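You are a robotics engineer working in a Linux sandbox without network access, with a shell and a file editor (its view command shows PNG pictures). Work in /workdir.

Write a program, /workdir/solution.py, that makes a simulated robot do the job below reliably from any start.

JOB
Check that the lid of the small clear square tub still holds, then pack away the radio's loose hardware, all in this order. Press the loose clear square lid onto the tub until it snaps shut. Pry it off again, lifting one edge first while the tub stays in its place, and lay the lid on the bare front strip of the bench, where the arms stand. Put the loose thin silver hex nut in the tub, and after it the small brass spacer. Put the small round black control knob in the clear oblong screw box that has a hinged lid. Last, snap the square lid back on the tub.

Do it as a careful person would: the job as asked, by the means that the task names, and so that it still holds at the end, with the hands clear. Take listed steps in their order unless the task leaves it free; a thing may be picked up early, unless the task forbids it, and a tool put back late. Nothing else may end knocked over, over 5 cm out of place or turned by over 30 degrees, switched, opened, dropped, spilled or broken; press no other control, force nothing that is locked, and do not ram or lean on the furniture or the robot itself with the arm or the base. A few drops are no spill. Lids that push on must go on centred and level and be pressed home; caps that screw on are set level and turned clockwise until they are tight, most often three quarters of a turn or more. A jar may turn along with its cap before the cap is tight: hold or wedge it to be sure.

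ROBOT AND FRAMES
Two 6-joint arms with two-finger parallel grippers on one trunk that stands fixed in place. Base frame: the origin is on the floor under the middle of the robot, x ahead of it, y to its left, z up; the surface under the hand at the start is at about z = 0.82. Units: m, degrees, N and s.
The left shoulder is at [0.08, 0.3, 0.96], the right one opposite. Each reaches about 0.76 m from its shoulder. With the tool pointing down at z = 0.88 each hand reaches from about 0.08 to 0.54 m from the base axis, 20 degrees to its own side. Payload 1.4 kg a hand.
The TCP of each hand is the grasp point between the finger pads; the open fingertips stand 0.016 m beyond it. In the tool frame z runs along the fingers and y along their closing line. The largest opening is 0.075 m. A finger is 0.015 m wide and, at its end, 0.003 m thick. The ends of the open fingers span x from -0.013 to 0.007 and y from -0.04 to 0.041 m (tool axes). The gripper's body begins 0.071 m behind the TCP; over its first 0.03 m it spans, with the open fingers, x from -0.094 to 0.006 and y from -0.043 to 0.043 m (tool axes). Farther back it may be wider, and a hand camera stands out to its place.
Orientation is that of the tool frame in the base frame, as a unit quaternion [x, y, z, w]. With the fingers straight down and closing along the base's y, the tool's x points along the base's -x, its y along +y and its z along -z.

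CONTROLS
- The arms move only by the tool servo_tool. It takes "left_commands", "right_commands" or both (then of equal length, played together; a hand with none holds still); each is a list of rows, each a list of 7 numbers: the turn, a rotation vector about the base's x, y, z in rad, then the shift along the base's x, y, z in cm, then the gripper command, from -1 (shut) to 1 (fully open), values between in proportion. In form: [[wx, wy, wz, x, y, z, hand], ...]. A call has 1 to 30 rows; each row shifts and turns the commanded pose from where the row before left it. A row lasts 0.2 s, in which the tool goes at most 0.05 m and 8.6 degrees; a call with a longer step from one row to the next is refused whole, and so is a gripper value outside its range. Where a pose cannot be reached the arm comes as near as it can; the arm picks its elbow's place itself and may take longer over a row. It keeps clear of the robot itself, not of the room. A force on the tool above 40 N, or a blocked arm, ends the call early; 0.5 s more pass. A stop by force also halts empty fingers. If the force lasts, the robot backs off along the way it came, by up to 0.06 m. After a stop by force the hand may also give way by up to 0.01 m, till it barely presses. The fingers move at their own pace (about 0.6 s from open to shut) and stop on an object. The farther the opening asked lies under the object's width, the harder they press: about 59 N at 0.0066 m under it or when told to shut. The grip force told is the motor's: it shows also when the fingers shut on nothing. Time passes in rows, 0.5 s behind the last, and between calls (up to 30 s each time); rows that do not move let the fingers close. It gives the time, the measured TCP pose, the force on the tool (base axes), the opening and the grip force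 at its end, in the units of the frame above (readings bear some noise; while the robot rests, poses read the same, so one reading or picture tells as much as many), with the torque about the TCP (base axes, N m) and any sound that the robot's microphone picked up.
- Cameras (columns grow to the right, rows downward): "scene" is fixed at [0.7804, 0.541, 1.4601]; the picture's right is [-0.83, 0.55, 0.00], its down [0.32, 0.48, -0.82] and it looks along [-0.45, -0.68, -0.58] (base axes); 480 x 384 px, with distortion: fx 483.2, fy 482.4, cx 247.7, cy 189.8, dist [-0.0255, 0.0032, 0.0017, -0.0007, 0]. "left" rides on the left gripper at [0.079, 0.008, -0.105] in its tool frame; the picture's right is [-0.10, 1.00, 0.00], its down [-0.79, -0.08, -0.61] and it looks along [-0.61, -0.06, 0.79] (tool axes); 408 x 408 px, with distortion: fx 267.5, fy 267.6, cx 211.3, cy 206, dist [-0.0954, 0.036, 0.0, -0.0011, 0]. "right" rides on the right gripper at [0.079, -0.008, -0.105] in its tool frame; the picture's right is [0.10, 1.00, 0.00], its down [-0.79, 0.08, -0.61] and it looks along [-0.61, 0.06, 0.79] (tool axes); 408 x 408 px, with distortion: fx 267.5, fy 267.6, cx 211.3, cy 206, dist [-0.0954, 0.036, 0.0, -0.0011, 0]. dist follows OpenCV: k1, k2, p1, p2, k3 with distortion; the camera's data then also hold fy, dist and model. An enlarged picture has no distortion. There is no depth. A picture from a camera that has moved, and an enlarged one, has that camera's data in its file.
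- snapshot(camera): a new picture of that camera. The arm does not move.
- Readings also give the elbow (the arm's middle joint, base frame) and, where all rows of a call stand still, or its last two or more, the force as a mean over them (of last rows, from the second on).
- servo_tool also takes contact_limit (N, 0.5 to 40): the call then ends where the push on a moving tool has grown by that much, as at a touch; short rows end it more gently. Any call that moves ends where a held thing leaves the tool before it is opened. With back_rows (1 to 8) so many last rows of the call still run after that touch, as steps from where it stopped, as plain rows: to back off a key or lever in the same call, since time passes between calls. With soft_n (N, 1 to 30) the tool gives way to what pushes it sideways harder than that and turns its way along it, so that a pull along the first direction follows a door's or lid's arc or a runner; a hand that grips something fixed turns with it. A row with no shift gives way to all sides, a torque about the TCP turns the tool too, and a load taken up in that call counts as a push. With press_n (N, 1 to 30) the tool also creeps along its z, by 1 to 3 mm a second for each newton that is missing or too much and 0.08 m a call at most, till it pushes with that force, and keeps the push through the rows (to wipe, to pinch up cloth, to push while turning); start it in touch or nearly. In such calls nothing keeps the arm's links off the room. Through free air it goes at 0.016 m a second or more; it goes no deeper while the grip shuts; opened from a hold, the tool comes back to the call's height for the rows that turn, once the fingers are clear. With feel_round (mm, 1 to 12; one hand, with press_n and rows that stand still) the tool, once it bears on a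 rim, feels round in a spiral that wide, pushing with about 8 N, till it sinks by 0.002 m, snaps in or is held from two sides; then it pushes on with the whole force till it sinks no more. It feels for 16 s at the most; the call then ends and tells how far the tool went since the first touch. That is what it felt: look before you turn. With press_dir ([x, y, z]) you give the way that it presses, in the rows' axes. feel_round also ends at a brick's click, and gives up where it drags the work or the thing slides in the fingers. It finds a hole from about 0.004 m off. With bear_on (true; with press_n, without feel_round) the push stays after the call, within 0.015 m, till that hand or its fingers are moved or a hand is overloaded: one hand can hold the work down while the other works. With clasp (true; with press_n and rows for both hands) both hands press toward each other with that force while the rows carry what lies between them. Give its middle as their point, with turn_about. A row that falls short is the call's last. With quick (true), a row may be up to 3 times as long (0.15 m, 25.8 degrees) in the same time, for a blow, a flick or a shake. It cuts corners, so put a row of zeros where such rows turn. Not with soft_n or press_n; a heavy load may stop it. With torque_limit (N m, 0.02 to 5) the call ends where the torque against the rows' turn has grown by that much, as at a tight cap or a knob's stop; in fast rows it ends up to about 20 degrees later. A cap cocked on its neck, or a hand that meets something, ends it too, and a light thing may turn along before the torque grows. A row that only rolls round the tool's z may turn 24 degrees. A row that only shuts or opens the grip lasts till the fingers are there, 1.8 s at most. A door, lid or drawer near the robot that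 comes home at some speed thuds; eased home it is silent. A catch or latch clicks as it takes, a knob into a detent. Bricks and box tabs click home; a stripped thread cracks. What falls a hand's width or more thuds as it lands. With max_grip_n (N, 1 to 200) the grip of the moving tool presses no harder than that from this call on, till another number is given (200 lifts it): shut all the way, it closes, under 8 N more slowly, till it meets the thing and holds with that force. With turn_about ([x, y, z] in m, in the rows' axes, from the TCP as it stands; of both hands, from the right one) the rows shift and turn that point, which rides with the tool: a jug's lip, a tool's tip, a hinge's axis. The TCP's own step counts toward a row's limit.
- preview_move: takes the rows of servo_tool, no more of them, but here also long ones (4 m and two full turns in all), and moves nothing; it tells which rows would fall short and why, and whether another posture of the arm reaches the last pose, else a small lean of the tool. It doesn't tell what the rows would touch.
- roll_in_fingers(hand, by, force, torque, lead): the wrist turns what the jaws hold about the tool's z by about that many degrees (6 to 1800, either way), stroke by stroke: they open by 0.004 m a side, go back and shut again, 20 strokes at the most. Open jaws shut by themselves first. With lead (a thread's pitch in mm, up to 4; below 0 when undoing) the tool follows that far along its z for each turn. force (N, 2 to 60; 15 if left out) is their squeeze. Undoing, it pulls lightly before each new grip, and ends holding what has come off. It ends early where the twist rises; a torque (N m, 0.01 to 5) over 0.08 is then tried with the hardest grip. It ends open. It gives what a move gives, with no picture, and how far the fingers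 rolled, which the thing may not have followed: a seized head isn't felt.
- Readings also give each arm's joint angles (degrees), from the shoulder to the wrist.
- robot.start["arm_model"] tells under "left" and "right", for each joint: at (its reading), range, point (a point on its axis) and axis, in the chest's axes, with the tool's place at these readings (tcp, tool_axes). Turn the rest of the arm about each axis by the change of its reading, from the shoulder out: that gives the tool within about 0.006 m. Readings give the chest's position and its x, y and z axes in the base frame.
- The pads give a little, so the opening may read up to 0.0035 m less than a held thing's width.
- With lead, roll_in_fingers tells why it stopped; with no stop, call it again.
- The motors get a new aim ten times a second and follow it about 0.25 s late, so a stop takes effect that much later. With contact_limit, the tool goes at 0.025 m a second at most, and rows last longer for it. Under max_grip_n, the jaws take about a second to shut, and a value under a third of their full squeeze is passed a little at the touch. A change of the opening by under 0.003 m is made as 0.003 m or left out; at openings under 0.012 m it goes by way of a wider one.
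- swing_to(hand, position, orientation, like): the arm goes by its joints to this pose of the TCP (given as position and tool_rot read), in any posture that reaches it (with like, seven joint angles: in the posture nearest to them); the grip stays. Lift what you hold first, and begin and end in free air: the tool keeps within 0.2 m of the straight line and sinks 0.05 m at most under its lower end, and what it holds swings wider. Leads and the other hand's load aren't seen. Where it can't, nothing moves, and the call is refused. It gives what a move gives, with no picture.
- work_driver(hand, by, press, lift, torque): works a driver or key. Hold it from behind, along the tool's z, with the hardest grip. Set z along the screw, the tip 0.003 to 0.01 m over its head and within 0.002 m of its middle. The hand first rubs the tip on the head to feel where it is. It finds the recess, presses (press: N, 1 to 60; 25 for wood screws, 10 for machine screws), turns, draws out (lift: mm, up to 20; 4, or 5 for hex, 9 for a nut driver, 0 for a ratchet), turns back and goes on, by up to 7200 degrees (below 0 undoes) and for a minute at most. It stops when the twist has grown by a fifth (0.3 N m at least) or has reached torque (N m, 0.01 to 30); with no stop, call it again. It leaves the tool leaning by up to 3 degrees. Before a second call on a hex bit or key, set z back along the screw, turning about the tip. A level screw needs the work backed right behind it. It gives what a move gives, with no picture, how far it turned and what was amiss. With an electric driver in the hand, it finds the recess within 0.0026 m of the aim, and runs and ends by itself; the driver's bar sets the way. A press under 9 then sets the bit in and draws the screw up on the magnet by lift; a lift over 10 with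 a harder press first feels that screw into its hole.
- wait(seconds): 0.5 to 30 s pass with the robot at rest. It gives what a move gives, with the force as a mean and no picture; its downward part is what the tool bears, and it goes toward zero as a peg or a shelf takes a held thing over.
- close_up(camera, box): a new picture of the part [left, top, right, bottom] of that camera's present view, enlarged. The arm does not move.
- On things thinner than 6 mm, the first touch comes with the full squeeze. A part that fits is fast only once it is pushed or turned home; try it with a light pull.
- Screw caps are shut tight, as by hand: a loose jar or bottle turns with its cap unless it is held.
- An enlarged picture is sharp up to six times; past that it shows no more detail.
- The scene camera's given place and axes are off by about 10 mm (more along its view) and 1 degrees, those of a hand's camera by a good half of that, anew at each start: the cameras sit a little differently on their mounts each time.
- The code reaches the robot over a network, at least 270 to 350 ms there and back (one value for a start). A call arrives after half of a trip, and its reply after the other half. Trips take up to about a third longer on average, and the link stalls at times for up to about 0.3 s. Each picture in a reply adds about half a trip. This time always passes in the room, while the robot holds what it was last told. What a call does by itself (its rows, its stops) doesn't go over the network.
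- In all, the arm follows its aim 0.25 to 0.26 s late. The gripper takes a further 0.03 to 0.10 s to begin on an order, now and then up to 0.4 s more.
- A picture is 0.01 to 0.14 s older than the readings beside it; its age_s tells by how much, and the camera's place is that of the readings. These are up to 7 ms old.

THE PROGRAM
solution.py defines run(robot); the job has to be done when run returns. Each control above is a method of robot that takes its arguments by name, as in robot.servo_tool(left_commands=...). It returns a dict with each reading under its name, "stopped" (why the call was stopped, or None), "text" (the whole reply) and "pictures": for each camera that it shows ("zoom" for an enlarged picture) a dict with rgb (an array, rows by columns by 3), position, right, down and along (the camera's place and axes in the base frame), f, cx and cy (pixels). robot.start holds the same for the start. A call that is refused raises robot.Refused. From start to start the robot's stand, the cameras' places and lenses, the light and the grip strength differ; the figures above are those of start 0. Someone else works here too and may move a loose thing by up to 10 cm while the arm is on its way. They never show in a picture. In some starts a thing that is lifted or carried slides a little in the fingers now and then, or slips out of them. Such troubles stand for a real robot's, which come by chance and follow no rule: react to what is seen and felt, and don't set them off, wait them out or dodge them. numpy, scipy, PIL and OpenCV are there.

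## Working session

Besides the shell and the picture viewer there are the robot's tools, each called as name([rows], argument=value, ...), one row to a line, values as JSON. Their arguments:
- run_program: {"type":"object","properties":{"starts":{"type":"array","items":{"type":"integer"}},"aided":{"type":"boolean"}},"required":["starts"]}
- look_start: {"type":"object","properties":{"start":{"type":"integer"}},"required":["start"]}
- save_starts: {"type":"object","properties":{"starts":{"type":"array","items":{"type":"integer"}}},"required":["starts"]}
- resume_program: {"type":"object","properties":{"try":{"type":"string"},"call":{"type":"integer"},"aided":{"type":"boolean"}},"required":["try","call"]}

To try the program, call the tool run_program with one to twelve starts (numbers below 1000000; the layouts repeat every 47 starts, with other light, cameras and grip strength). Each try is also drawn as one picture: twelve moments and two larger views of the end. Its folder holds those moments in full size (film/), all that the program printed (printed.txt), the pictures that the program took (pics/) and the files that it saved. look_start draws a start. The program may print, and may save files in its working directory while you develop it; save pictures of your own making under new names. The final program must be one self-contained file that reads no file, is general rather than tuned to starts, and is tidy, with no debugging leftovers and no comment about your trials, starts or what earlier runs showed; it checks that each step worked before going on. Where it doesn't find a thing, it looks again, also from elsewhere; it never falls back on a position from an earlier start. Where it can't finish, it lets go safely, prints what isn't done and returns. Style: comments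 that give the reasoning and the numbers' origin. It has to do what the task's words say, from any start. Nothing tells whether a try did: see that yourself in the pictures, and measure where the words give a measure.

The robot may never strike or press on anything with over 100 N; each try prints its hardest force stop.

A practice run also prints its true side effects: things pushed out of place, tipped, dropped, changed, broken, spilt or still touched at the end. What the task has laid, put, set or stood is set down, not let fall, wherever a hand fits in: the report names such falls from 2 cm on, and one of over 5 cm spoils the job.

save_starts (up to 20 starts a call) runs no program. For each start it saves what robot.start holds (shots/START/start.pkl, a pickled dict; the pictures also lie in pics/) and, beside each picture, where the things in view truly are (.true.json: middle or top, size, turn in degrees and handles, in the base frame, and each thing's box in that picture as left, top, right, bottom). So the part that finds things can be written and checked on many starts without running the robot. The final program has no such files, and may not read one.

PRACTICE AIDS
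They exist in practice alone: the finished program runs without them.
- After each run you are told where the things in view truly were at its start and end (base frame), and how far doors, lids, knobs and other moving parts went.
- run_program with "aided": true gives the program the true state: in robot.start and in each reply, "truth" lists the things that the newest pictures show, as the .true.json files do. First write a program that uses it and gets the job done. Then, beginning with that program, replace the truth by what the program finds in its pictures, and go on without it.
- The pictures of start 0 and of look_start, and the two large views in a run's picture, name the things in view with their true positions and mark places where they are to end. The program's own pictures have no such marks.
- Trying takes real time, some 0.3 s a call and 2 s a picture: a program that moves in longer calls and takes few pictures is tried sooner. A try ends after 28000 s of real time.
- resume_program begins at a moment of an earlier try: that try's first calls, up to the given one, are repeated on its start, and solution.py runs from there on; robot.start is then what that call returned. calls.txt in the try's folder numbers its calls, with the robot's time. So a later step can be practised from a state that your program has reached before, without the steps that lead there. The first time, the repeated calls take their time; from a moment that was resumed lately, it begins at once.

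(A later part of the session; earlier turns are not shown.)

View /tmp/chk.png

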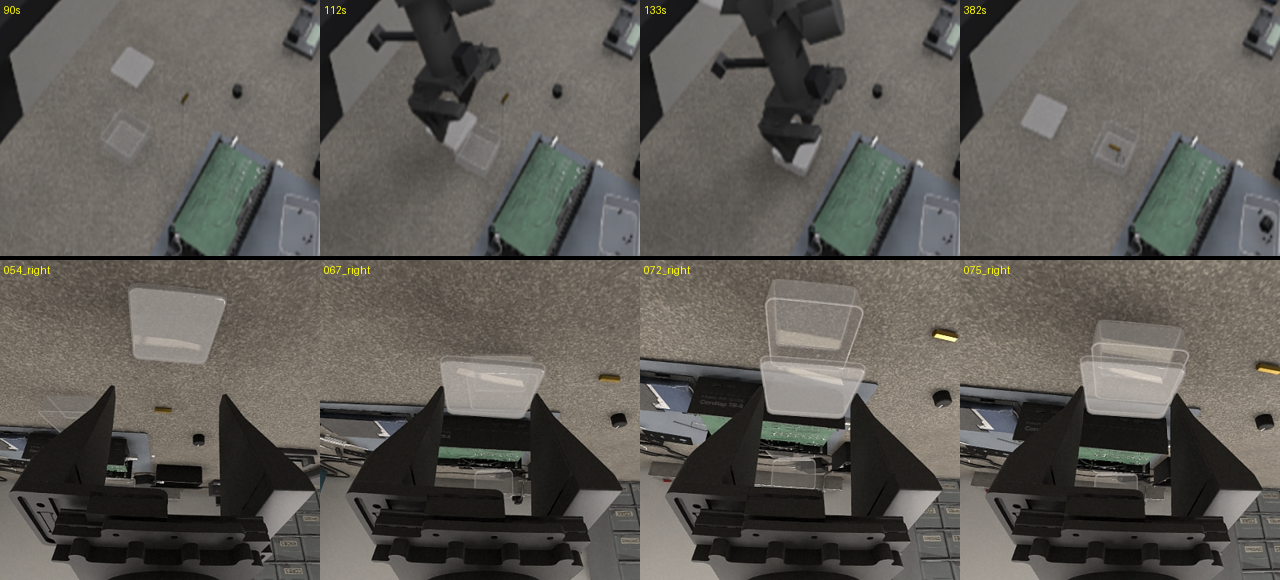

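```bash
cd /workdir && sed -n 1,590p solution.py
```

```text
"""Snap a square tub shut, pry it open, pack a nut, a spacer and a knob, and snap the tub shut again.

The lid snaps on only if it is centred to 1.5 mm, while the arms' readings are off by more than that.
So the hand cameras first map the speckle of the bench. Each later picture is posed against that map,
which gives both the things' places and the hand's true pose. Things are found by their shapes, anew
just before each touch; each step is checked by sight, sound or the fingers' opening, and begun again
after a mishap.

Units are m, degrees, N and s unless a comment says otherwise. The things' sizes and contrasts, and
the arms' friction and stiffness, are measured ones. The hand's main sizes are from its description.
"""
from contextlib import suppress
from itertools import product

import cv2
import numpy as np
from scipy import ndimage
from scipy.optimize import differential_evolution, least_squares
from scipy.spatial.transform import Rotation

BENCH = 0.82                 # height of the bench top; the map is built on this plane
UP = np.array([0.0, 0.0, 1.0])


class Failed(Exception):
    """A step cannot be finished; the message says why."""


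class Lost(Failed):
    """A thing does not show from anywhere."""


def turn(vector):
    return Rotation.from_rotvec(vector).as_matrix()


def turn_between(a, b):
    """The rotation vector, in base axes, that takes orientation a to b."""
    return Rotation.from_matrix(b @ a.T).as_rotvec()


def about(axis, degrees):
    return Rotation.from_euler(axis, degrees, degrees=True).as_matrix()


def tool_axes(yaw=0.0, lean=0.0):
    """Fingers down, then leaning `lean` degrees so that they point towards the heading `yaw`.
    The closing line stays level and across that heading."""
    return about("z", yaw) @ about("y", -lean) @ np.diag([-1.0, 1.0, -1.0])


def lean_of(R):
    return np.degrees(np.arccos(min(-R[2, 2], 1)))


def heading(vector):
    return np.degrees(np.arctan2(vector[1], vector[0]))


def nearest_angle(angle, wanted, period):
    """The angle equal to `angle` modulo `period` that lies nearest to `wanted`."""
    return wanted + (angle - wanted + period / 2) % period - period / 2


def evolve(cost, bounds, **options):
    """A global search; `cost` takes many candidates at once, one in each column."""
    return differential_evolution(cost, bounds, vectorized=True, updating="deferred", polish=False, **options)


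def blur(image, sigma):
    return cv2.GaussianBlur(image, (0, 0), sigma)


# ------------------------------------------------------------------ pictures

class View:
    """A picture with its camera: axes R (right, down, along as columns) and place t.
    An enlarged one also has the point at which it was aimed."""

    def __init__(self, picture, pose=None, aim=None):
        self.rgb = picture["rgb"].astype(np.float32, order="C")
        self.gray = self.rgb.mean(axis=2)
        self.K = np.array([[picture["f"], 0, picture["cx"]],
                           [0, picture.get("fy", picture["f"]), picture["cy"]], [0, 0, 1.0]])
        self.dist = np.array(picture.get("dist", np.zeros(5)), float)
        axes = np.c_[picture["right"], picture["down"], picture["along"]]
        self.told = Rotation.from_matrix(axes).as_matrix(), np.array(picture["position"], float)
        self.R, self.t = pose or self.told
        self.aim = aim

    def project(self, points):
        local = (points - self.t) @ self.R
        depth = np.maximum(local[..., 2], 1e-3)
        # The lens model holds only inside the picture; the clip keeps far points outside of it.
        x, y = np.clip(local[..., 0] / depth, -2, 2), np.clip(local[..., 1] / depth, -2, 2)
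        k1, k2, p1, p2, _ = self.dist
        r2 = x * x + y * y
        radial = 1 + k1 * r2 + k2 * r2 * r2
        u = x * radial + 2 * p1 * x * y + p2 * (r2 + 2 * x * x)
        v = y * radial + 2 * p2 * x * y + p1 * (r2 + 2 * y * y)
        return np.stack([u * self.K[0, 0] + self.K[0, 2], v * self.K[1, 1] + self.K[1, 2]], -1)

    def sample(self, image, points):
        """Values of an image of this view at a 2-D array of points in space; 0 outside."""
        uv = self.project(points).astype(np.float32)
        return cv2.remap(image, uv[..., 0], uv[..., 1], cv2.INTER_LINEAR)

    def ground(self, z=BENCH):
        """The place on the plane z that the view is about. That is its aim, which need not lie in its
        middle; else the middle of its upper half, since the gripper fills a hand camera's lower half."""
        if self.aim is not None:
            return np.r_[self.aim[:2], z]
        ray = self.R @ np.linalg.solve(self.K, [self.gray.shape[1] / 2, self.gray.shape[0] * 0.35, 1])
        return self.t + ray * (z - self.t[2]) / min(ray[2], -0.2)


def level_grid(centre, half, step):
    """Points of a level square patch about `centre`: columns run along x, rows along y."""
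    ticks = np.arange(-half, half + step / 2, step)
    x, y = np.meshgrid(ticks, ticks)
    return np.stack([x, y, np.zeros_like(x)], -1) + centre


def meet_bench(R, t, rays):
    """Where camera rays meet the bench; R and t may be one pose or one for each ray."""
    world = np.einsum("...ij,...j->...i", R, rays)
    return t[..., :2] + world[:, :2] * (BENCH - t[..., 2:]) / world[:, 2:]


class Speckle:
    """The bench's speckle in one view, as SIFT features of its top-down projection."""
    STEP = 0.0005            # about the hand cameras' pixel on the bench

    def __init__(self, view):
        self.view = view
        grid = level_grid(view.ground(), 0.16, self.STEP)
        top = view.sample(view.gray, grid)
        # Equalise the contrast, and leave out the dark gripper and what lies outside the picture.
        lit = (top > 0.45 * np.percentile(top[top > 0], 80)).astype(np.uint8)
        detail = (top - blur(top, 5)) / (blur(top, 5) + 10)
        detail /= np.sqrt(blur(detail ** 2, 8)) + 0.01
        points, self.words = cv2.SIFT_create(3000, contrastThreshold=0.02).detectAndCompute(
            np.clip(128 + 40 * detail, 0, 255).astype(np.uint8), cv2.erode(lit, np.ones((15, 15))))
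        pixels = np.array([p.pt for p in points]).reshape(-1, 2)
        self.rays = (grid[0, 0] + np.c_[pixels * self.STEP, np.zeros(len(pixels))] - view.t) @ view.R

    def places(self):
        return meet_bench(self.view.R, self.view.t, self.rays)

    def match(self, other):
        """Index pairs of the features that both views show and that lie in one plane."""
        none = np.zeros((0, 2), int)
        if min(len(self.rays), len(other.rays)) < 20:
            return none
        here, there = self.places(), other.places()
        pairs = np.array([(a.queryIdx, a.trainIdx)
                          for a, b in cv2.BFMatcher().knnMatch(self.words, other.words, k=2)
                          if a.distance < 0.8 * b.distance], int).reshape(-1, 2)
        # 6 degrees of reading error at 0.3 m, in both views: more than that is a false match.
        pairs = pairs[np.linalg.norm(here[pairs[:, 0]] - there[pairs[:, 1]], axis=1) < 0.06]
        if len(pairs) < 20:
            return none
        _, fits = cv2.findHomography(here[pairs[:, 0]] * 1e3, there[pairs[:, 1]] * 1e3, cv2.RANSAC, 0.6)
        return pairs[fits.ravel() > 0] if fits is not None and fits.sum() >= 20 else none


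class BenchMap:
    """Speckle features of the bench in a few views whose poses agree with each other.

    The joint readings are off by millimetres and degrees. Any later picture that shows some of the
    same speckle gives its camera's true pose over the bench to a few tenths of a millimetre."""

    def __init__(self):
        self.frames = []
        self.shared = None                           # places on the bench that two views have shown

    def build(self, views):
        """Adjust the views' poses until each speckle lies at one place, seen from all of them."""
        frames = [Speckle(view) for view in views]
        links = [(i, j, a.match(b)[::4]) for i, a in enumerate(frames) for j, b in enumerate(frames[:i])
                 if np.linalg.norm(a.view.ground() - b.view.ground()) < 0.25]
        links = [link for link in links if len(link[2])]
        if not links:
            raise Failed("the hand cameras show no bench texture to measure against")
        first = np.concatenate([np.full(len(m), i) for i, _, m in links])
        second = np.concatenate([np.full(len(m), j) for _, j, m in links])
        rays1 = np.concatenate([frames[i].rays[m[:, 0]] for i, _, m in links])
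        rays2 = np.concatenate([frames[j].rays[m[:, 1]] for _, j, m in links])
        R0, t0 = np.array([v.R for v in views]), np.array([v.t for v in views])

        def poses(x):
            x = x.reshape(-1, 6)
            return turn(x[:, :3]) @ R0, t0 + x[:, 3:]

        def misfit(x):
            R, t = poses(x)
            apart = meet_bench(R[first], t[first], rays1) - meet_bench(R[second], t[second], rays2)
            # As an angle (1 mrad is a quarter pixel), so that a smaller map is no better fit.
            apart /= (t[first, 2:] + t[second, 2:]) / 2 - BENCH
            return np.r_[apart.ravel() / 0.001, (x.reshape(-1, 6) / np.repeat([0.1, 0.01], 3)).ravel()]

        x = least_squares(misfit, np.zeros(6 * len(views)), x_scale="jac").x
        x = least_squares(misfit, x, x_scale="jac", loss="soft_l1", f_scale=2).x
        for view, R, t in zip(views, *poses(x)):
            view.R, view.t = R, t
        self.frames = [frames[i] for i in sorted({*first, *second})]
        self.shared = np.concatenate([frames[i].places()[m[:, 0]] for i, _, m in links])

    def rescale(self, factor, about_point):
        for frame in self.frames:
            frame.view.t = about_point + (frame.view.t - about_point) * factor

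    def locate(self, view):
        """Correct the view's pose by the speckle that it shows. Tells whether that worked."""
        if not self.frames:
            return False
        new = Speckle(view)
        rays, places = [], []
        for frame in sorted(self.frames, key=lambda f: np.linalg.norm(f.view.ground() - view.ground()))[:3]:
            pairs = new.match(frame)
            rays.append(new.rays[pairs[:, 0]])
            places.append(frame.places()[pairs[:, 1]])
        rays, places = np.concatenate(rays), np.concatenate(places)
        # A small or narrow patch of speckle leaves the camera's tilt open.
        if len(rays) < 40 or np.sqrt(np.linalg.eigvalsh(np.cov(places.T))[0]) < 0.008:
            return False
        x = least_squares(lambda x: (meet_bench(turn(x[:3]) @ view.R, view.t + x[3:], rays) - places).ravel(),
                          np.zeros(6), x_scale="jac", loss="soft_l1", f_scale=0.0003).x
        view.R, view.t = turn(x[:3]) @ view.R, view.t + x[3:]
        return True


# ------------------------------------------------------------------ arms

OPEN = 0.075                 # the largest opening
TIP = 0.016                  # the fingertips stand this far beyond the TCP ...
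TIP_HALF = 0.006             # ... and end in an edge that runs this far to either side along the tool's x
# How far friction keeps each joint behind its command, as the readings show it after a move.
DEAD_BAND = np.radians([0.22, 0.58, 0.4, 0.3, 0.3, 0.25])
STIFFNESS = np.array([80, 80, 80, 10, 10, 10.0])     # N m/rad: each joint's torque over its give in a push
POSE_NOISE = np.repeat([0.0005, 0.003], 3)           # what play in the joints leaves unexplained: m, rad
SHOULDER = np.eye(6)[1]
BEND = np.array([0, -0.5, 1, -0.5, 0, 0])            # bends the elbow and draws the hand straight in


def ramp(change, count):
    return np.linspace(0, change, count + 1)[1:]


def damped_solve(jacobian, step):
    return np.linalg.solve(jacobian.T @ jacobian + 1e-6 * np.eye(6), jacobian.T @ step)


class Link:
    """The connection to the robot, with its newest readings and what it has heard."""

    def __init__(self, robot):
        self.robot, self.readings, self.heard = robot, robot.start, ""
        # What may end a step early. The last three come of a picture that shows nothing of use.
        self.troubles = Failed, robot.Refused, ValueError, IndexError, cv2.error

    def call(self, name, **arguments):
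        reply = getattr(self.robot, name)(**arguments)
        if "left_position" in reply:
            self.readings = reply
        self.heard += str(reply.get("heard", "")) + " "
        return reply


class Kinematics:
    """One arm's chain as robot.start describes it. Angles are in rad."""

    def __init__(self, model, chest):
        self.used = [i for i, axis in enumerate(model["axis"]) if any(axis)]
        self.at = np.radians(model["at"])[self.used]
        self.low, self.high = np.radians(model["range"])[self.used].T
        self.axes = np.array(model["axis"])[self.used]
        self.axes /= np.linalg.norm(self.axes, axis=1, keepdims=True)
        self.points = np.array(model["point"])[self.used] + chest
        self.tcp = np.array(model["tcp"]) + chest
        self.tool = Rotation.from_matrix(np.transpose(model["tool_axes"])).as_matrix()
        # The elbow is straight at 14 degrees; beyond, the arm would fold the other way.
        self.low[2] = np.radians(15)

    def forward(self, q):
        """The TCP, the tool's axes, and the Jacobian (rows: shift, then turn)."""
        R, t, axes, points = np.eye(3), np.zeros(3), [], []
        for axis, point, step in zip(self.axes, self.points, turn(self.axes * (q - self.at)[:, None])):
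            axes.append(R @ axis)
            points.append(R @ point + t)
            R, t = R @ step, t + R @ (point - step @ point)
        tcp = R @ self.tcp + t
        return tcp, R @ self.tool, np.c_[np.cross(axes, tcp - np.array(points)), axes].T

    def inverse(self, p, R, q=None):
        """Joint angles within the limits that give this pose, or None."""
        q = self.at if q is None else q
        for _ in range(60):
            here, axes, jacobian = self.forward(q)
            miss = np.r_[p - here, turn_between(axes, R)]
            if np.abs(miss).max() < 2e-5:
                return q
            step = damped_solve(jacobian, miss)
            q = np.clip(q + step / max(1, np.abs(step).max() / 0.3), self.low, self.high)
        return None

    def many(self, postures):
        """The TCP and the tool's axes for each row of joint angles."""
        R, t = np.eye(3), np.zeros(3)
        for axis, point, angles in zip(self.axes, self.points, (postures - self.at).T):
            step = turn(axis * angles[:, None])
            R, t = R @ step, t + (R @ (point - step @ point)[..., None])[..., 0]
        return R @ self.tcp + t, R @ self.tool


def find_fingertip(view, side):
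    """Where the outline of an open finger ends, on the plane of the tips. `view` is in tool axes."""
    step = 0.0001
    grid = level_grid(np.array([0.004, side * 0.039, TIP]), 0.018, step)
    patch = view.sample(view.gray, grid)
    dark, light = np.percentile(patch, 4), np.percentile(patch[:, 200:], 60)
    _, labels, stats, _ = cv2.connectedComponentsWithStats((blur(patch, 2) < (dark + light) / 2).astype(np.uint8))
    finger = labels == 1 + np.argmax(stats[1:, cv2.CC_STAT_AREA])
    end = np.flatnonzero(finger.sum(axis=0) >= 10)[-1]
    return grid[0, 0] + np.array([end, np.nonzero(finger[:, max(end - 20, 0):end + 1])[0].mean(), 0]) * step


class Arm:
    """One arm. All poses that go in and out are true ones over the bench map, not readings."""

    def __init__(self, name, link, bench):
        self.name, self.link, self.bench = name, link, bench
        self.side = 1 if name == "left" else -1
        self.chain = Kinematics(link.readings["arm_model"][name], np.array(link.readings["chest position"]))
        self.opening, self.load = OPEN, None
        self.wound = np.zeros(6)                     # how far the joints are wound up to push
        self.slack = np.zeros(6)                     # command minus reading of each joint
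        self.errors = []                             # (regressors, true minus read pose) of each picture
        self.weights, self.rest = np.zeros(15), np.zeros(6)
        p, R = self.read()
        told_R, told_t = View(link.readings["pictures"][name]).told
        self.camera = R.T @ told_R, R.T @ (told_t - p)   # in tool axes

    # ---- readings

    def reading(self, what):
        return np.array(self.link.readings[f"{self.name}_{what}"], float)

    def read(self):
        return self.reading("position"), Rotation.from_quat(self.reading("tool_rot")).as_matrix()

    def joints(self):
        """The joint angles; they are told to 0.1 degrees only, so the finer pose refines them."""
        told = np.radians(self.reading("joint angles"))[self.chain.used]
        p, R = self.read()
        here, axes, jacobian = self.chain.forward(told)
        return told + damped_solve(jacobian, np.r_[p - here, turn_between(axes, R)])

    def gap(self):
        return float(self.reading("finger_gap"))

    def regressors(self, q):
        """How the true pose departs from the read one for: an offset in each joint, sag in the three
        that bear weight, a shift of the whole arm, and a turn of the hand. Scaled to likely sizes."""
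        p, R, jacobian = self.chain.forward(q)
        weight_torque = np.r_[-UP, np.cross(R @ [-0.044, 0, -0.12], -UP)] @ jacobian
        return np.c_[jacobian * 0.03, (jacobian * weight_torque)[:, 1:4] * 0.05,
                     np.eye(6, 3) * 0.01, np.r_[np.zeros((3, 3)), R] * 0.01]

    def error(self, q):
        return self.regressors(q) @ self.weights + self.rest

    def pose(self):
        p, R = self.read()
        error = self.error(self.joints())
        return p + error[:3], turn(error[3:]) @ R

    def pose_at(self, q):
        p, R, _ = self.chain.forward(q)
        error = self.error(q)
        return p + error[:3], turn(error[3:]) @ R

    def posture(self, p, R):
        """The joint angles at which the tool truly has this pose, or None."""
        q = self.joints()
        for _ in range(3):
            error = self.error(q)
            q = self.chain.inverse(p - error[:3], turn(-error[3:]) @ R, q)
            if q is None:
                break
        return q

    def room(self, p, R):
        """Degrees that the joint nearest to its end has left at this pose; -1 if out of reach."""
        q = self.posture(p, R)
        return -1 if q is None else np.degrees(np.minimum(q - self.chain.low, self.chain.high - q).min())

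    # ---- pictures

    def snapshot(self):
        """A picture, posed by the readings as corrected so far."""
        p, R = self.pose()
        picture = self.link.call("snapshot", camera=self.name)["pictures"][self.name]
        return View(picture, (R @ self.camera[0], p + R @ self.camera[1]))

    def look(self):
        """A picture, posed by the bench map where that can be done; the arm learns from it."""
        view = self.snapshot()
        view.located = self.bench.locate(view)
        if view.located:
            self.learn(view, self.joints(), *self.read())
        return view

    def zoom(self, view, centre, radius):
        """An enlarged picture around a point, from where `view` was just taken."""
        return zoom(self.link, self.name, view, centre, radius)

    def learn(self, view, q, read_p, read_R):
        """Refit the error model, and make it exact at the pose of this newest picture."""
        R = view.R @ self.camera[0].T
        error = np.r_[view.t - R @ self.camera[1] - read_p, turn_between(read_R, R)]
        self.errors.append((self.regressors(q) / POSE_NOISE[:, None], error / POSE_NOISE))
        A, b = map(np.concatenate, zip(*self.errors))
        self.weights = np.linalg.solve(A.T @ A + np.eye(A.shape[1]), A.T @ b)
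        self.rest = error - self.regressors(q) @ self.weights

    def calibrate_camera(self):
        """Find where the camera truly sits on the hand, from the open fingertips in its picture."""
        view = self.snapshot()
        view.R, view.t = R, t = self.camera
        close = self.zoom(view, np.array([0.004, 0, TIP]), 0.062)
        seen = (np.array([find_fingertip(close, side) for side in (-1, 1)]) - t) @ R
        # Seen from the camera's side, a finger's outline ends at this corner of its tip.
        corners = np.array([[0.0066, side * (self.gap() / 2 + 0.0018), 0.014] for side in (-1, 1)])

        def misfit(x):
            local = (corners - t - x[3:]) @ turn(x[:3]) @ R
            return np.r_[(local[:, :2] / local[:, 2:] - seen[:, :2] / seen[:, 2:]).ravel() / 0.001,
                         x / np.repeat([0.006, 0.005], 3)]

        x = least_squares(misfit, np.zeros(6), x_scale=0.01).x
        self.camera = turn(x[:3]) @ R, t + x[3:]

    # ---- moves

    def rows(self, path):
        """The rows that take the joints' commands along a path, which counts from where they are now."""
        poses = list(zip(*self.chain.many(self.joints() + self.slack + np.r_[np.zeros((1, 6)), path])))
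        grip = float(np.clip(2 * self.opening / OPEN - 1, -1, 1))
        return [[*map(float, turn_between(a[1], b[1])), *map(float, (b[0] - a[0]) * 100), grip]
                for a, b in zip(poses, poses[1:])]

    def take_up(self, ahead, share):
        """What each joint's command must gain before that joint starts to move towards `ahead`."""
        sign = np.sign(ahead) * (np.abs(ahead) > np.radians(0.05))
        return sign * np.clip(share * DEAD_BAND - sign * self.slack, 0, 3 * DEAD_BAND)

    def winding(self, force=(0, 0, 0), point=(0, 0, 0), torque=0):
        """The path that adds a force, acting at a point of the work, and a torque to what the arm exerts.

        The joints are springs. A command straight into the work would push mostly sideways and bend
        the soft wrist, so each joint is wound up by just the torque that is needed of it."""
        jacobian = self.chain.forward(self.joints())[2]
        wind = np.r_[force, np.cross(point - self.pose()[0], force) + torque] @ jacobian / STIFFNESS
        wind += np.clip(self.take_up(wind, 0.6), -np.abs(wind), np.abs(wind))
        self.wound += wind
        return ramp(wind, 3)

    def unwinding(self):
        """The path that takes all pushes back."""
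        wound, self.wound = self.wound, np.zeros(6)
        return ramp(-wound, 6)

    def drive(self, goal, pace=0.02, once=False):
        """Take all joints evenly to a posture; over 5 cm, the tool's way is straight to 1 mm.

        A move that ends 5 mm off is made once more, unless it is held up from below or `once` is set,
        as for one that may end in touch."""
        for _ in range(2):
            start = self.joints()
            ahead = goal - start
            tenths = np.array(self.rows(ramp(ahead, 10)))
            count = 10 * max(np.linalg.norm(tenths[:, :3], axis=1).max() / 4,
                             np.linalg.norm(tenths[:, 3:6], axis=1).max() / 100) / pace
            play({self: np.linspace(0, ahead, int(count) + 2) + self.take_up(ahead, 1.0)})
            if once:
                return
            # The slack is only reckoned, never read. A joint that has slid freely trails its command
            # by about the dead band, which keeps the reckoning from drifting.
            slid = np.sign(ahead) * (self.joints() - start) > np.radians(0.5)
            self.slack = np.clip(self.slack, -2 * DEAD_BAND, 2 * DEAD_BAND)
            self.slack += slid * (np.sign(ahead) * DEAD_BAND - self.slack) / 2
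            left = self.chain.forward(goal)[0] - self.read()[0]
            if np.linalg.norm(left) < max(0.005, -1.4 * left[2]):
                return

    def reach(self, p, R):
        goal = self.posture(p, R)
        if goal is None:
            raise Failed(f"the {self.name} arm cannot reach {np.round(p, 3)}")
        return goal

    def reach_towards(self, p, R):
        """For looking: the posture for this pose, drawn in by up to 0.1 m if the arm would be stretched."""
        inward = (self.chain.points[0] - p) * [1, 1, 0]
        for back in np.arange(0, 0.1, 0.02):
            goal = self.posture(p + inward * back / np.linalg.norm(inward), R)
            if goal is not None and goal[2] > np.radians(30):
                return goal
        return self.reach(p + inward * 0.1 / np.linalg.norm(inward), R)

    def move(self, p, R, **options):
        self.drive(self.reach(p, R), **options)

    def raised(self, q, rise):
        """The posture that has the tool so much higher; at the end of reach, by the shoulder alone."""
        p, R, jacobian = self.chain.forward(q)
        higher = self.chain.inverse(p + UP * rise, R, q)
        return q + SHOULDER * rise / jacobian[2, 1] if higher is None else higher

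    def miss(self, p, R):
        here, axes = self.pose()
        return np.r_[p - here, turn_between(axes, R)]

    def settle(self, p, R, flat=0.0005, high=0.0015, degrees=0.5, tries=12):
        """Creep up on a nearby pose until within the tolerances; tells whether it got there.

        The joints stick and slip by a few tenths of a degree, at random, so this takes small steps
        that leave alone what is good enough already, and stops at the first good reading."""
        tolerance = np.r_[flat, flat, high, np.full(3, np.radians(degrees))]
        for _ in range(tries):
            miss = self.miss(p, R) / tolerance
            if np.abs(miss).max() < 1:
                return True
            jacobian = self.chain.forward(self.joints())[2]
            # Slack that friction does not explain means that the hand bears on something.
            if np.linalg.norm(jacobian[:3] @ (self.slack - np.clip(self.slack, -DEAD_BAND, DEAD_BAND))) > 0.012:
                break
            scaled = jacobian / tolerance[:, None]
            # Joints with much friction are spared, and steps fall 30 % short: a slip overshoots.
            ahead = 0.7 * np.linalg.solve(scaled.T @ scaled + np.diag((DEAD_BAND / 4.4e-5) ** 2), scaled.T @ miss)
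            play({self: [ahead + self.take_up(ahead, 0.6)]})
        return np.abs(self.miss(p, R) / tolerance).max() < 1

    def sink(self, goal):
        """Lower the outstretched arm to a posture's height, by the shoulder, steering by the first joint.

        Out here friction holds the shoulder back by a degree, which is 12 mm at the hand, so it is only
        ever moved on. With 3 degrees of slack, the hand bears on something."""
        for _ in range(10):
            miss = self.pose_at(goal)[0] - self.pose()[0]
            if miss[2] > -0.003 or self.slack[1] > np.radians(3):
                return
            jacobian = self.chain.forward(self.joints())[2]
            ahead = np.r_[np.linalg.lstsq(jacobian[:3, :2], miss, rcond=None)[0], np.zeros(4)]
            play({self: ramp(ahead * 0.6 + self.take_up(ahead, 0.6), 3)})

    def grip(self, opening, **options):
        self.opening = opening
        play({self: np.zeros((2, 6))}, **options)


def play(paths, **options):
    """Send the path of one arm, or of both together, and keep account of each joint's slack."""
    commands = {arm: arm.joints() + arm.slack + path[-1] for arm, path in paths.items()}
    rows = {f"{arm.name}_commands": arm.rows(path) for arm, path in paths.items()}
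    link, count = next((arm.link, len(path)) for arm, path in paths.items())
    for first in range(0, count, 30):
        stopped = link.call("servo_tool", **{key: rows[key][first:first + 30] for key in rows}, **options)["stopped"]
        if stopped:                                  # the command is then set to the reading
            for arm in paths:
                arm.slack, arm.wound = np.zeros(6), np.zeros(6)
            raise Failed(stopped)
    for arm, command in commands.items():
        arm.slack = command - arm.joints()


def zoom(link, camera, view, centre, radius):
    """An enlarged picture of the ball about `centre`, posed as `view`, the camera's present one."""
    height, width = view.gray.shape
    u, v = view.project(centre)
    half = np.clip(view.K[0, 0] * radius / ((centre - view.t) @ view.R[:, 2]), height / 12, height / 2 - 1)
    wide = half * width / height
    u, v = np.clip(u, wide, width - 1 - wide), np.clip(v, half, height - 1 - half)
    box = [int(u - wide), int(v - half), int(u + wide), int(v + half)]
    return View(link.call("close_up", camera=camera, box=box)["pictures"]["zoom"], (view.R, view.t), centre)


# ------------------------------------------------------------------ things in pictures
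```

```bash
cd /workdir && sed -n 591,1050p solution.py
```

```text
class Seen:
    """Where a thing was seen: its middle, its heading in degrees, and how clear the sight was."""

    def __init__(self, centre, yaw=0.0, score=0.0, tilt=np.eye(3)):
        self.centre, self.yaw, self.score, self.tilt = np.array(centre, float), yaw, score, tilt
        self.rise = np.zeros(3)

    def axes(self):
        return self.tilt @ about("z", self.yaw)


def top_down(view, centre, half, step):
    """The view laid onto a level patch, as log brightness (so contrasts are ratios), and its grid."""
    grid = level_grid(np.asarray(centre, float), half, step)
    return np.log(view.sample(view.gray, grid) + 5), grid


class Outline:
    """A rounded rectangle that shows as a bright line (a clear rim) or as a bright face (the lid)."""

    def __init__(self, size, line):
        self.size, self.line = np.array(size), line
        self.straight = self.size - 0.014            # the corners are rounded by 5 to 7 mm
        self.contrast = 0.1 if line else 0.16        # as it usually shows, in log brightness

    def answer(self, profile, step):
        """How much each place along axis 0, which runs outwards, looks like this outline."""
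        reach = round((0.0015 if self.line else 0.001) / step)
        inner, outer = np.roll(profile, reach, 0), np.roll(profile, -reach, 0)
        return profile - np.maximum(inner, outer) if self.line else inner - outer

    def search(self, view, centre, half, avoid):
        """The best place in a level patch, 45 mm or more from the places to avoid.
        The score, up to 1, is that of its two weakest sides."""
        step = 0.0005
        top, grid = top_down(view, centre, half + self.size.max() / 2, step)
        top, middle, results = blur(top, 0.8), (len(top) - 1) / 2, []
        barred = sum((np.linalg.norm(grid - place, axis=2) < 0.045 for place in avoid), np.zeros_like(top))
        for yaw in range(0, 90 if self.size[0] == self.size[1] else 180, 2):
            warp = cv2.getRotationMatrix2D((middle, middle), yaw, 1)
            turned, sides = cv2.warpAffine(top, warp, top.shape), []
            for axis, image in enumerate([turned.T, turned]):
                for sign in (1, -1):
                    # Clipped at its usual contrast, so that a glint counts for no more than an edge.
                    edge = np.clip(self.answer(cv2.blur(image[::sign], (7, 1)), step) / self.contrast, -1, 1)
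                    edge = cv2.blur(edge, (round(self.straight[1 - axis] / step), 1))
                    edge = np.roll(cv2.dilate(edge, np.ones((3, 1))), -round(self.size[axis] / 2 / step), 0)[::sign]
                    sides.append(edge if axis else edge.T)
            pairs = [sides[i] + sides[j] for i in range(4) for j in range(i)]
            _, score, _, place = cv2.minMaxLoc(np.min(pairs, axis=0) / 2 - cv2.warpAffine(barred, warp, top.shape))
            pixel = cv2.invertAffineTransform(warp) @ [*place, 1]
            results.append(Seen(grid[0, 0] + np.r_[pixel * step, 0], yaw, score))
        return max(results, key=lambda seen: seen.score)

    def measure(self, view, centre, axes, window):
        """Points on the outline, near where it is expected, for five pieces of each side.
        Each is (place along the side, side's normal, distance out, contrast) in the thing's plane."""
        step, found = 0.00005, []
        across = np.arange(-window - 0.0015, window + 0.0015, step)
        for normal in np.array([[1, 0], [0, 1], [-1, 0], [0, -1]]):
            along = np.array([-normal[1], normal[0]])
            out, length = abs(normal) @ self.size / 2, abs(along) @ self.straight
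            run = np.linspace(-length / 2, length / 2, 200)
            flat = (out + across)[:, None, None] * normal + run[None, :, None] * along
            strip = np.log(view.sample(view.gray, centre + flat @ axes[:, :2].T) + 5)
            profiles = cv2.GaussianBlur(strip.reshape(len(across), 5, -1).mean(axis=2), (1, 0), 0, sigmaY=5)
            if self.line:
                answers = self.answer(profiles, step)
            else:
                answers = np.roll(profiles, 10, 0) - np.roll(profiles, -10, 0)
            answers, places = answers[30:-30], run.reshape(5, -1).mean(axis=1)
            for place, peak, contrast in zip(places, answers.argmax(axis=0), answers.max(axis=0)):
                if contrast > 0.04 and 0 < peak < len(answers) - 1:
                    found.append([place, *normal, across[30 + peak], contrast])
        return np.array(found).reshape(-1, 5)

    def fit(self, view, centre, axes, level=True):
        """Fit the outline in space; its known size gives its distance. Returns its middle, its axes
        and the contrasts of those of the 20 pieces that bear the fit out."""
        for window in (0.003, 0.002, 0.0012):
            found = self.measure(view, centre, axes, window)
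            if len(found) < 8:
                return centre, axes, np.zeros(0)
            place, normal, out = found[:, 0], found[:, 1:3], found[:, 3]
            points = normal * self.size / 2 + place[:, None] * normal[:, ::-1] * [-1, 1]
            # A point that stands above the plane shows farther from the camera's foot.
            eye = (view.t - centre) @ axes
            lift = np.sum((points - eye[:2]) * normal, axis=1) / eye[2]
            A = np.c_[normal, lift, lift * points[:, 1], -lift * points[:, 0], -place]
            stay = np.r_[0.01, 0.01, 0.03, np.full(2, 1.0 if level else 0.001), 0.001]
            x = least_squares(lambda x: np.r_[A @ x - out, x * stay], np.zeros(6),
                              x_scale="jac", loss="cauchy", f_scale=0.0003).x
            centre, axes = centre + axes @ x[:3], axes @ turn(x[3:] * [not level, not level, 1])
        return centre, axes, found[np.abs(A @ x - out) < 0.0004, 4]

    def find(self, view, centre, half, avoid=()):
        """Search and fit. The place is put on the searched plane; `rise` tells how far above that
        plane the outline lies by its size."""
        rough = self.search(view, centre, half, avoid)
        middle, axes, pieces = self.fit(view, rough.centre, rough.axes())
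        ray = middle - view.t
        seen = Seen(view.t + ray * (centre[2] - view.t[2]) / ray[2], heading(axes[:, 0]),
                    np.sqrt(max(rough.score, 0) * len(pieces) / 20))
        seen.rise = middle - seen.centre
        return seen


TUB_HEIGHT, LID_HEIGHT, BOX_HEIGHT = 0.024, 0.0045, 0.026
TUB_RIM = Outline((0.0589, 0.0589), line=True)       # the middle of the 1 mm wall
LID_FACE = Outline((0.0618, 0.0618), line=False)     # the milky top; the skirt is 63 mm wide
BOX_RIM = Outline((0.080, 0.056), line=True)
LID_SKIRT = Outline((0.0618, 0.0618), line=True)     # the skirt's lower edge, 4 mm under the face


def find_lid(view, centre, half, avoid=()):
    """The lid is milky: its face is over 0.24 brighter than the bench, the tub's floor under 0.17."""
    seen = LID_FACE.find(view, centre, half, avoid)
    top, grid = top_down(view, seen.centre, 0.05, 0.0005)
    out = np.abs((grid - seen.centre) @ seen.axes()).max(axis=2)
    contrast = np.percentile(blur(top, 2)[out < 0.025], 35) - np.percentile(top[abs(out - 0.039) < 0.003], 60)
    seen.score *= np.interp(contrast, (0.1, 0.21), (0, 1))
    return seen


def fit_tilted_lid(view, centre, axes, pivot):
    """The middle and axes of the lid's face, if it is near this pose but may have slid, and tilted
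    about the axis `pivot`; else None.

    Seen aslant, the lid has several parallel edges, and a fit may catch the wrong one. The right
    fit also has the skirt's line where that belongs."""
    best, most = None, 23                            # of 40 pieces; the fingers hide some
    for slide, tilt in sorted(product(range(-6, 7, 2), range(-15, 16, 3)), key=np.linalg.norm):
        middle, face, pieces = LID_FACE.fit(view, centre + UP * slide / 1e3, turn(pivot * np.radians(tilt)) @ axes,
                                            level=False)
        support = len(pieces) + len(LID_SKIRT.measure(view, middle - face[:, 2] * 0.004, face, 0.0008))
        if support > most + 1:
            best, most = (middle, face), support
        if most >= 33:
            break
    return best


def find_fallen_lid(view, centre, half):
    """A lid that has slipped may lie on the tub's rim or lean on something. This searches all poses
    for a milky square with a step in brightness all round."""
    light = np.log(blur(view.gray, 0.001 * view.K[0, 0] / np.linalg.norm(view.t - centre)) + 5)
    ticks = np.linspace(-0.024, 0.024, 7)
    face = np.array(list(product(ticks[::2], ticks[::2], [0])))
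    inner, outer = (np.concatenate([np.c_[np.full(7, out), ticks, np.zeros(7)] @ about("z", yaw)
                                    for yaw in range(0, 360, 90)]) for out in (0.029, 0.034))

    def poses(x):                                    # x, y, its lowest edge's height, two tilts, its heading
        axes = turn(x[3:5].T @ np.eye(2, 3)) @ turn(np.outer(x[5], UP))
        return np.c_[x[:2].T, BENCH + LID_HEIGHT + x[2] + 0.03 * np.abs(axes[:, 2, :2]).sum(axis=1)], axes

    def misfit(x):
        middle, axes = poses(x)
        on, inside, outside = (view.sample(light, points @ axes.transpose(0, 2, 1) + middle[:, None])
                               for points in (face, inner, outer))
        milky = np.percentile(on, 25, axis=1) - np.percentile(outside, 40, axis=1)
        # A step of over 0.7 is that to a black finger, or to nothing at the picture's edge.
        return -(np.interp(inside - outside, (-0.16, 0.16, 0.6, 0.8), (-1, 1, 1, 0)).mean(axis=1)
                 + np.interp(milky, (0, 0.24, 0.6, 0.8), (0, 1, 1, 0)))

    bounds = [*(centre[:2, None] + [-half, half]), (0, TUB_HEIGHT + 0.002), (-0.6, 0.6), (-0.6, 0.6), (-0.9, 0.9)]
    results = [evolve(misfit, bounds, strategy="rand1bin", popsize=20, maxiter=300, seed=seed) for seed in (0, 1)]
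    found = min(results, key=lambda result: result.fun)
    rough = [part[0] for part in poses(found.x[:, None])]
    middle, axes, pieces = LID_FACE.fit(view, *rough, level=False)
    if abs(middle[2] - rough[0][2]) > 0.008:         # seen edge on, its skirt makes it seem large and near
        middle, axes = rough
    tilt = turn(np.cross(UP, axes[:, 2]) / np.sinc(np.arccos(min(axes[2, 2], 1)) / np.pi))
    return Seen(middle, heading(tilt.T @ axes[:, 0]), min(-found.fun - 1, np.sum(pieces < 0.7) / 19), tilt)


def find_nut(view, centre, half):
    """The nut shows as a bright ring, 13.4 mm across. Inside and outside of it, either the bench
    is darker or, on the tub's pale floor, the nut's own edge."""
    step = 0.0003
    top, grid = top_down(view, centre, half + 0.01, step)
    top, sectors = blur(top, 0.8), []
    for angle in np.radians(np.arange(0, 360, 15)):
        hole, bore, ring, edge, around = (
            np.roll(top, np.round(-radius / step * np.array([np.sin(angle), np.cos(angle)])).astype(int), (0, 1))
            for radius in (0.005, 0.0057, 0.0067, 0.0078, 0.009))
        beside = np.maximum(np.minimum(hole, bore), np.minimum(edge, around))
        sectors.append(np.clip((ring - beside - 0.02) / 0.06, -1, 1))
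    _, score, _, place = cv2.minMaxLoc(blur(np.mean(sectors, axis=0), 1))
    centre = grid[place[1], place[0]]
    # Along a circle through its six corners, the brightness rises and falls six times.
    angles = np.radians(np.arange(360))
    circles = np.array([0.0072, 0.0075, 0.0078])[:, None, None] * np.c_[np.cos(angles), np.sin(angles), 0 * angles]
    corner = np.angle(view.sample(view.gray, centre + circles).mean(axis=0) @ np.exp(6j * angles)) / 6
    return Seen(centre, np.degrees(corner), score)


def blobs(mask, grid, areas):
    """The convex outlines (x, y in m) of a mask's patches that have an area in the given range."""
    step = grid[0, 1, 0] - grid[0, 0, 0]
    contours, _ = cv2.findContours(mask.astype(np.uint8), cv2.RETR_EXTERNAL, cv2.CHAIN_APPROX_SIMPLE)
    return [(grid[0, 0, :2] + cv2.convexHull(contour)[:, 0] * step).astype(np.float32)
            for contour in contours if areas[0] < cv2.contourArea(contour) * step ** 2 < areas[1]]


def overlap(a, b):
    """The share of two convex outlines' joint area that both cover."""
    both = cv2.intersectConvexConvex(np.float32(a * 1e3), np.float32(b * 1e3))[0] * 1e-6
    return both / (cv2.contourArea(a) + cv2.contourArea(b) - both)


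def cylinder_outline(view, centre, axis, length, radius):
    """The outline that a cylinder has in a view, laid onto the level plane through its middle."""
    across = np.linalg.svd(np.array([axis]))[2][1:]
    angles = np.radians(np.arange(0, 360, 20))
    ring = radius * np.c_[np.cos(angles), np.sin(angles)] @ across
    rays = centre - view.t + np.r_[ring + axis * length / 2, ring - axis * length / 2]
    return cv2.convexHull(np.float32((view.t + rays * (centre[2] - view.t[2]) / rays[:, 2:])[:, :2]))[:, 0]


def best_cylinder(view, outlines, height, length, radius, upright):
    """The outline that is most like a cylinder's; its score is the overlap."""
    best = Seen(np.zeros(3))
    for outline in outlines:
        middle, sides, yaw = cv2.minAreaRect(outline * 1e3)
        centre = np.array([middle[0] / 1e3, middle[1] / 1e3, height])
        for yaw in [0] if upright else (yaw + 90 * (sides[1] > sides[0]) + np.arange(-12, 13, 3)):
            axis = UP if upright else about("z", yaw)[:, 0]
            score = overlap(outline, cylinder_outline(view, centre, axis, length, radius))
            if score > best.score:
                best = Seen(centre, yaw, score)
    return best


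def find_spacer(view, centre, half):
    """The spacer is a rod, 20 by 6 mm, far yellower than the bench in any light."""
    grid = level_grid(centre, half + 0.012, 0.0003)
    red, green, blue = np.log(blur(view.sample(view.rgb, grid), 1) + 5).transpose(2, 0, 1)
    yellow = (red + green) / 2 - blue
    yellow -= np.median(yellow[blue > np.log(6)]) if blue.max() > np.log(6) else 0
    return best_cylinder(view, blobs(yellow > 0.3, grid, (6e-5, 4e-4)), centre[2], 0.02, 0.003, upright=False)


def find_knob(view, centre, half):
    """The knob is a drum, 17 mm wide and 14 mm high, under half as bright as the bench about it."""
    top, grid = top_down(view, centre, half + 0.03, 0.0005)
    top[cv2.erode(top, np.ones((3, 3))) < np.log(6)] = np.percentile(top, 90)        # outside the picture
    around = cv2.medianBlur(np.uint8(top * 40), 121) / 40
    return best_cylinder(view, blobs(blur(top, 1) < around - 0.55, grid, (1.8e-4, 1.2e-3)),
                         centre[2], 0.014, 0.0085, upright=True)


def find_newcomer(before, after, centre, half):
    """Where a dark thing of the knob's size has turned up between two pictures of a fixed camera."""
    step = 0.0005
    (old, grid), (new, _) = (top_down(view, centre, half, step) for view in (before, after))
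    # Against the darkest within half a millimetre, so that a rim that has shifted does not count.
    darker = blur(cv2.erode(old, np.ones((3, 3))) - new, 1) > 0.15
    darker &= cv2.erode(new, np.ones((9, 9))) > np.log(6)                            # inside the picture
    # The latch and rim of the box's open lid may hide all but the knob's fringes, so what has
    # darkened within a disc is added up. The knob covers 300 square mm, a screw in the box under 45.
    disc = np.float32(cv2.getStructuringElement(cv2.MORPH_ELLIPSE, (45, 45)))
    _, count, _, place = cv2.minMaxLoc(blur(cv2.filter2D(np.float32(darker), -1, disc), 3))
    return Seen(grid[place[1], place[0]], score=float(count * step ** 2 > 80e-6))


def box_distance(points, centre, half, axes):
    """How far points lie outside a box; below 0 inside."""
    out = np.abs((points - centre) @ axes) - half
    return np.linalg.norm(np.maximum(out, 0), axis=-1) + np.minimum(out.max(axis=-1), 0)


class Thing:
    """A thing of the job: its size, how it is found and gripped, and where it was last seen."""

    def __init__(self, name, size, sight, finder, sure, grips=()):
        self.name, self.size = name, np.array(size)
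        self.sight, self.level = sight, BENCH + sight    # how far over its foot, and how high, the finder sees it
        self.finder, self.sure = finder, sure        # `sure` is a score that clutter does not reach
        self.grips = grips                           # (heading of the hand against its own, width)
        self.seen = None

    @property
    def foot(self):
        return self.seen.centre - self.seen.tilt[:, 2] * self.sight

    def spot(self, view, centre=None, half=0.13):
        """What looks most like it in a view, about `centre` or in all of it."""
        centre = view.ground(self.level) if centre is None else centre
        return self.finder(view, np.r_[centre[:2], self.level], half)

    def spot_again(self, view, half):
        """The same about the place where it was last."""
        return self.spot(view, self.foot, half)

    def accept(self, seen):
        if seen.score >= self.sure:
            self.seen = seen
        return seen.score >= self.sure

    def distance(self, points):
        return box_distance(points, self.foot + UP * self.size[2] / 2, self.size / 2, self.seen.axes())

    def holds(self, point):
        """Whether a point lies within its walls, seen from above."""
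        return self.distance(np.r_[point[:2], BENCH + self.size[2] / 2]) < -0.002


class LooseLid(Thing):
    """The lid off its tub. It may lie aslant; and the tub's floor has its outline, and may glare as brightly."""

    def __init__(self, tub):
        super().__init__("lid", (0.063, 0.063, LID_HEIGHT), LID_HEIGHT, self.find_flat, 0.8,
                         [(angle, 0.063) for angle in range(0, 360, 90)])
        self.tub = tub

    def find_flat(self, view, centre, half):
        return find_lid(view, centre, half, avoid=[self.tub.foot] if self.tub.seen else [])

    def spot_again(self, view, half):
        seen = super().spot_again(view, half)
        if seen.score < self.sure:
            seen = find_fallen_lid(view, self.seen.centre, min(half, 0.08))
            if self.tub.holds(seen.centre) and seen.centre[2] < BENCH + 0.015:   # it is too wide to get in there
                seen.score = 0.0
        return seen


# ------------------------------------------------------------------ room to move

def hand_points(gap):
    """Points on the gripper's surface, in tool axes, as measured in pictures of it."""
    points = []
    # A finger is a wedge that widens by 43 degrees towards -x and thickens by 18 degrees.
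    for back in np.arange(0, 0.081, 0.004):
        points += product(np.linspace(-min(TIP_HALF + 0.93 * back, 0.08), TIP_HALF, 3),
                          np.outer([-1, 1], gap / 2 + np.array([0, 0.002 + 0.3 * back])).ravel(), [TIP - back])
    wide = max(0.045, gap / 2 + 0.033)               # the open fingers' carriages stand out of the body
    points += product(np.linspace(-0.094, 0.006, 6), np.linspace(-wide, wide, 7), (-0.064, -0.087))
    points += product((0.072, 0.1), (-0.022, 0, 0.022), (-0.101, -0.129))                   # the camera
    points += [(-0.044 + 0.03 * np.cos(a), 0.03 * np.sin(a), z)                             # the wrist
               for a, z in product(np.arange(0, 6, 0.5), (-0.11, -0.15, -0.19))]
    return np.array(points)


def pinch(point, R):
    """The TCP at which the fingertips reach down to `point` and take what lies there between them.
    A leaning hand has one corner of its tips lowest, and grips near that corner."""
    lowest = min((R @ [side * TIP_HALF, 0, TIP])[2] for side in (-1, 1))
    middle = R @ [np.clip(-R[2, 0] * 0.008, -0.004, 0.004), 0, TIP]
    return point - [middle[0], middle[1], lowest]


def black_out_hand(view, arm):
    """Paint the open hand black in its own camera's picture, since its lit faces can pass for the bench."""
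    points = hand_points(OPEN)
    pixels = np.int32(view.project((points - arm.camera[1]) @ arm.camera[0] @ view.R.T + view.t))
    fingers, body = points[:, 2] > -0.063, abs(points[:, 2] + 0.076) < 0.013
    for part in (fingers & (points[:, 1] > 0), fingers & (points[:, 1] < 0), body):
        outline = cv2.convexHull(pixels[part])
        cv2.fillConvexPoly(view.rgb, outline, 0)
        cv2.polylines(view.rgb, [outline], True, 0, thickness=8)


def open_ground(view):
    """1 where a view shows bench or mat: the largest patch that is not dark, green or glaring."""
    red, green, blue = np.log(blur(view.rgb, 1) + 5).transpose(2, 0, 1)
    light, green = (red + green + blue) / 3, green - (red + blue) / 2
    light -= np.percentile(light, 70)
    ground = (light > -0.65) & (blur(light, 2) < 0.3) & (green < np.median(green) + 0.08)
    ground = cv2.morphologyEx(ground.astype(np.uint8), cv2.MORPH_OPEN, np.ones((5, 5)))
    _, labels, stats, _ = cv2.connectedComponentsWithStats(ground, connectivity=4)
    return np.float32(labels == 1 + np.argmax(stats[1:, cv2.CC_STAT_AREA]))


class Clutter:
    """The radio and the other dark things on the bench. Space is free where any view sees through
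    it to open ground; the rest counts as filled, up to the radio's height."""
    CELL, HEIGHT = 0.003, 0.048
    CORNER = np.array([0.3, -0.45, BENCH])           # the arms' own plinth lies nearer than this

    def __init__(self, views, close_ups, scene, loose):
        def shows(view, mask):
            return view.sample(mask, points.reshape(200, -1, 3)).reshape(filled.shape) > 0.5

        cells = np.stack(np.meshgrid(np.arange(200), np.arange(300), np.arange(32), indexing="ij"), -1)
        points = self.CORNER + cells * self.CELL
        filled = points[..., 2] < BENCH + self.HEIGHT + 1e-6
        # In the coarse scene picture, glare can join the radio's board to the mat: its close-ups overrule it.
        covered = np.any([shows(view, np.ones_like(view.gray)) for view in close_ups], axis=0)
        filled &= covered | ~shows(scene, open_ground(scene))
        for view in views + close_ups:
            filled &= ~shows(view, open_ground(view))
        for thing in loose:                          # these may move, so they are kept track of apart
            filled &= thing.distance(points) > 0.012
        # A screw or a glint leaves a thin ray behind; only what is joined to something thick counts.
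        filled = ndimage.binary_propagation(ndimage.binary_opening(filled, np.ones((3, 3, 1))), mask=filled)
        filled = np.logical_or.accumulate(filled[..., ::-1], axis=2)[..., ::-1]
        self.field = (ndimage.distance_transform_edt(~filled) - ndimage.distance_transform_edt(filled)) * self.CELL

    def distance(self, points):
        cells = np.moveaxis((points - self.CORNER) / self.CELL, -1, 0)
        return ndimage.map_coordinates(self.field, cells, order=1, mode="nearest")


def plan_drop(arm, knob, box, clutter):
    """The joint angles that hold the knob (a point in tool axes) lowest over the box's floor, with
    the hand clear of all else, and the fall that is left then; None and no end if there are none.

    The box stands at the very end of the arm's reach, behind the radio, so this is searched for
    among all postures."""
    hand, axes = hand_points(0.027), box.seen.axes()
    far = np.sign(axes[0, 1])                        # its lid stands open along the far side
    (long, wide, high), thin = box.size / 2, 0.001
    walls = [([side * long, 0, high], [thin, wide, high]) for side in (-1, 1)]
    walls += [([0, side * wide, high], [long, thin, high]) for side in (-1, 1)]
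    # The shoulder lowers the hand on an arc, which passes 4 mm nearer to that lid than it ends.
    walls += [([0, far * (wide + 0.01), 0.056], [long, 0.01, 0.03])]
    pan = np.radians(heading(box.foot - arm.chain.points[0])) * np.sign(arm.chain.axes[0, 2])
    error = arm.error(np.r_[pan, np.radians([80, 30, 15, 90, 0])])

    def judge(postures):
        p, R = arm.chain.many(postures.T)
        p, R = p + error[:3], turn(error[3:]) @ R
        points, middle = hand @ R.transpose(0, 2, 1) + p[:, None], p + R @ knob
        inside = box.size[:2] / 2 - 0.0105 - np.abs((middle - box.foot) @ axes)[:, :2]    # wall and knob
        local = (points - box.foot) @ axes
        gaps = [box_distance(local, *wall, np.eye(3)).min(axis=1) for wall in walls]
        gaps += [clutter.distance(points).min(axis=1), points[..., 2].min(axis=1) - BENCH - 0.002]
        # With the closing line steeper than 35 degrees, the knob could stay on the lower finger.
        short = np.c_[0.004 - np.transpose(gaps), 0.006 - inside, (np.abs(R[:, 2, 1]) - 0.57) * 0.1]
        fall = middle[:, 2] - BENCH - 0.011
        # Out here the hand may be 5 mm from where it is reckoned, so more room is worth some fall.
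        # So is a bent elbow: 0.5 mm for each degree.
        spare = np.minimum(inside.min(axis=1), 0.015) / 3 + np.minimum(np.min(gaps, axis=0), 0.008)
        spare += 0.03 * np.minimum(postures[2], np.radians(42))
        cost = np.maximum(fall, 0.015) + 2 * np.maximum(fall - 0.04, 0) - spare
        return cost, np.maximum(short, 0).sum(axis=1), fall

    # With the elbow under 22 degrees, the robot's own solver goes astray; 30 leave room for slack.
    bounds = np.c_[np.r_[pan - 0.3, np.radians([45, 30, -40, 40])], np.r_[pan + 0.3, np.radians([105, 90, 70, 140])]]
    rolls = np.linspace(arm.chain.low[5] + 0.1, arm.chain.high[5] - 0.1, 4)
    found = [evolve(lambda q: np.dot([1, 8, 0], judge(q)), [*bounds, roll], popsize=10, maxiter=150, tol=0.002,
                    seed=0) for roll in zip(rolls, rolls[1:])]
    q = min(found, key=lambda result: result.fun).x
    _, short, fall = judge(q[:, None])
    return (q, fall[0]) if short[0] < 0.002 else (None, np.inf)


# ------------------------------------------------------------------ the job

# Where the left hand looks from (x, y, lean), 0.13 m over the bench; the right hand mirrors them.
# Together they see all that the hands can reach, and each shares speckle with its neighbours.
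LOOKOUTS = [(0.36, 0.28, 0), (0.29, 0.27, 0), (0.29, 0.10, 0), (0.40, 0.10, 10), (0.48, 0.11, 22), (0.47, 0.27, 15)]
HOVER = 0.045                # of the fingertips over the bench: above the tub, with the bench in clear view
SHUT_HEIGHT = 0.0252         # of the tub with its lid snapped on; a loose lid lies 3 mm higher
LONGEST_FALL = 0.05          # that the task allows
TRIES = 4                    # of each step


def lookouts(arm):
```

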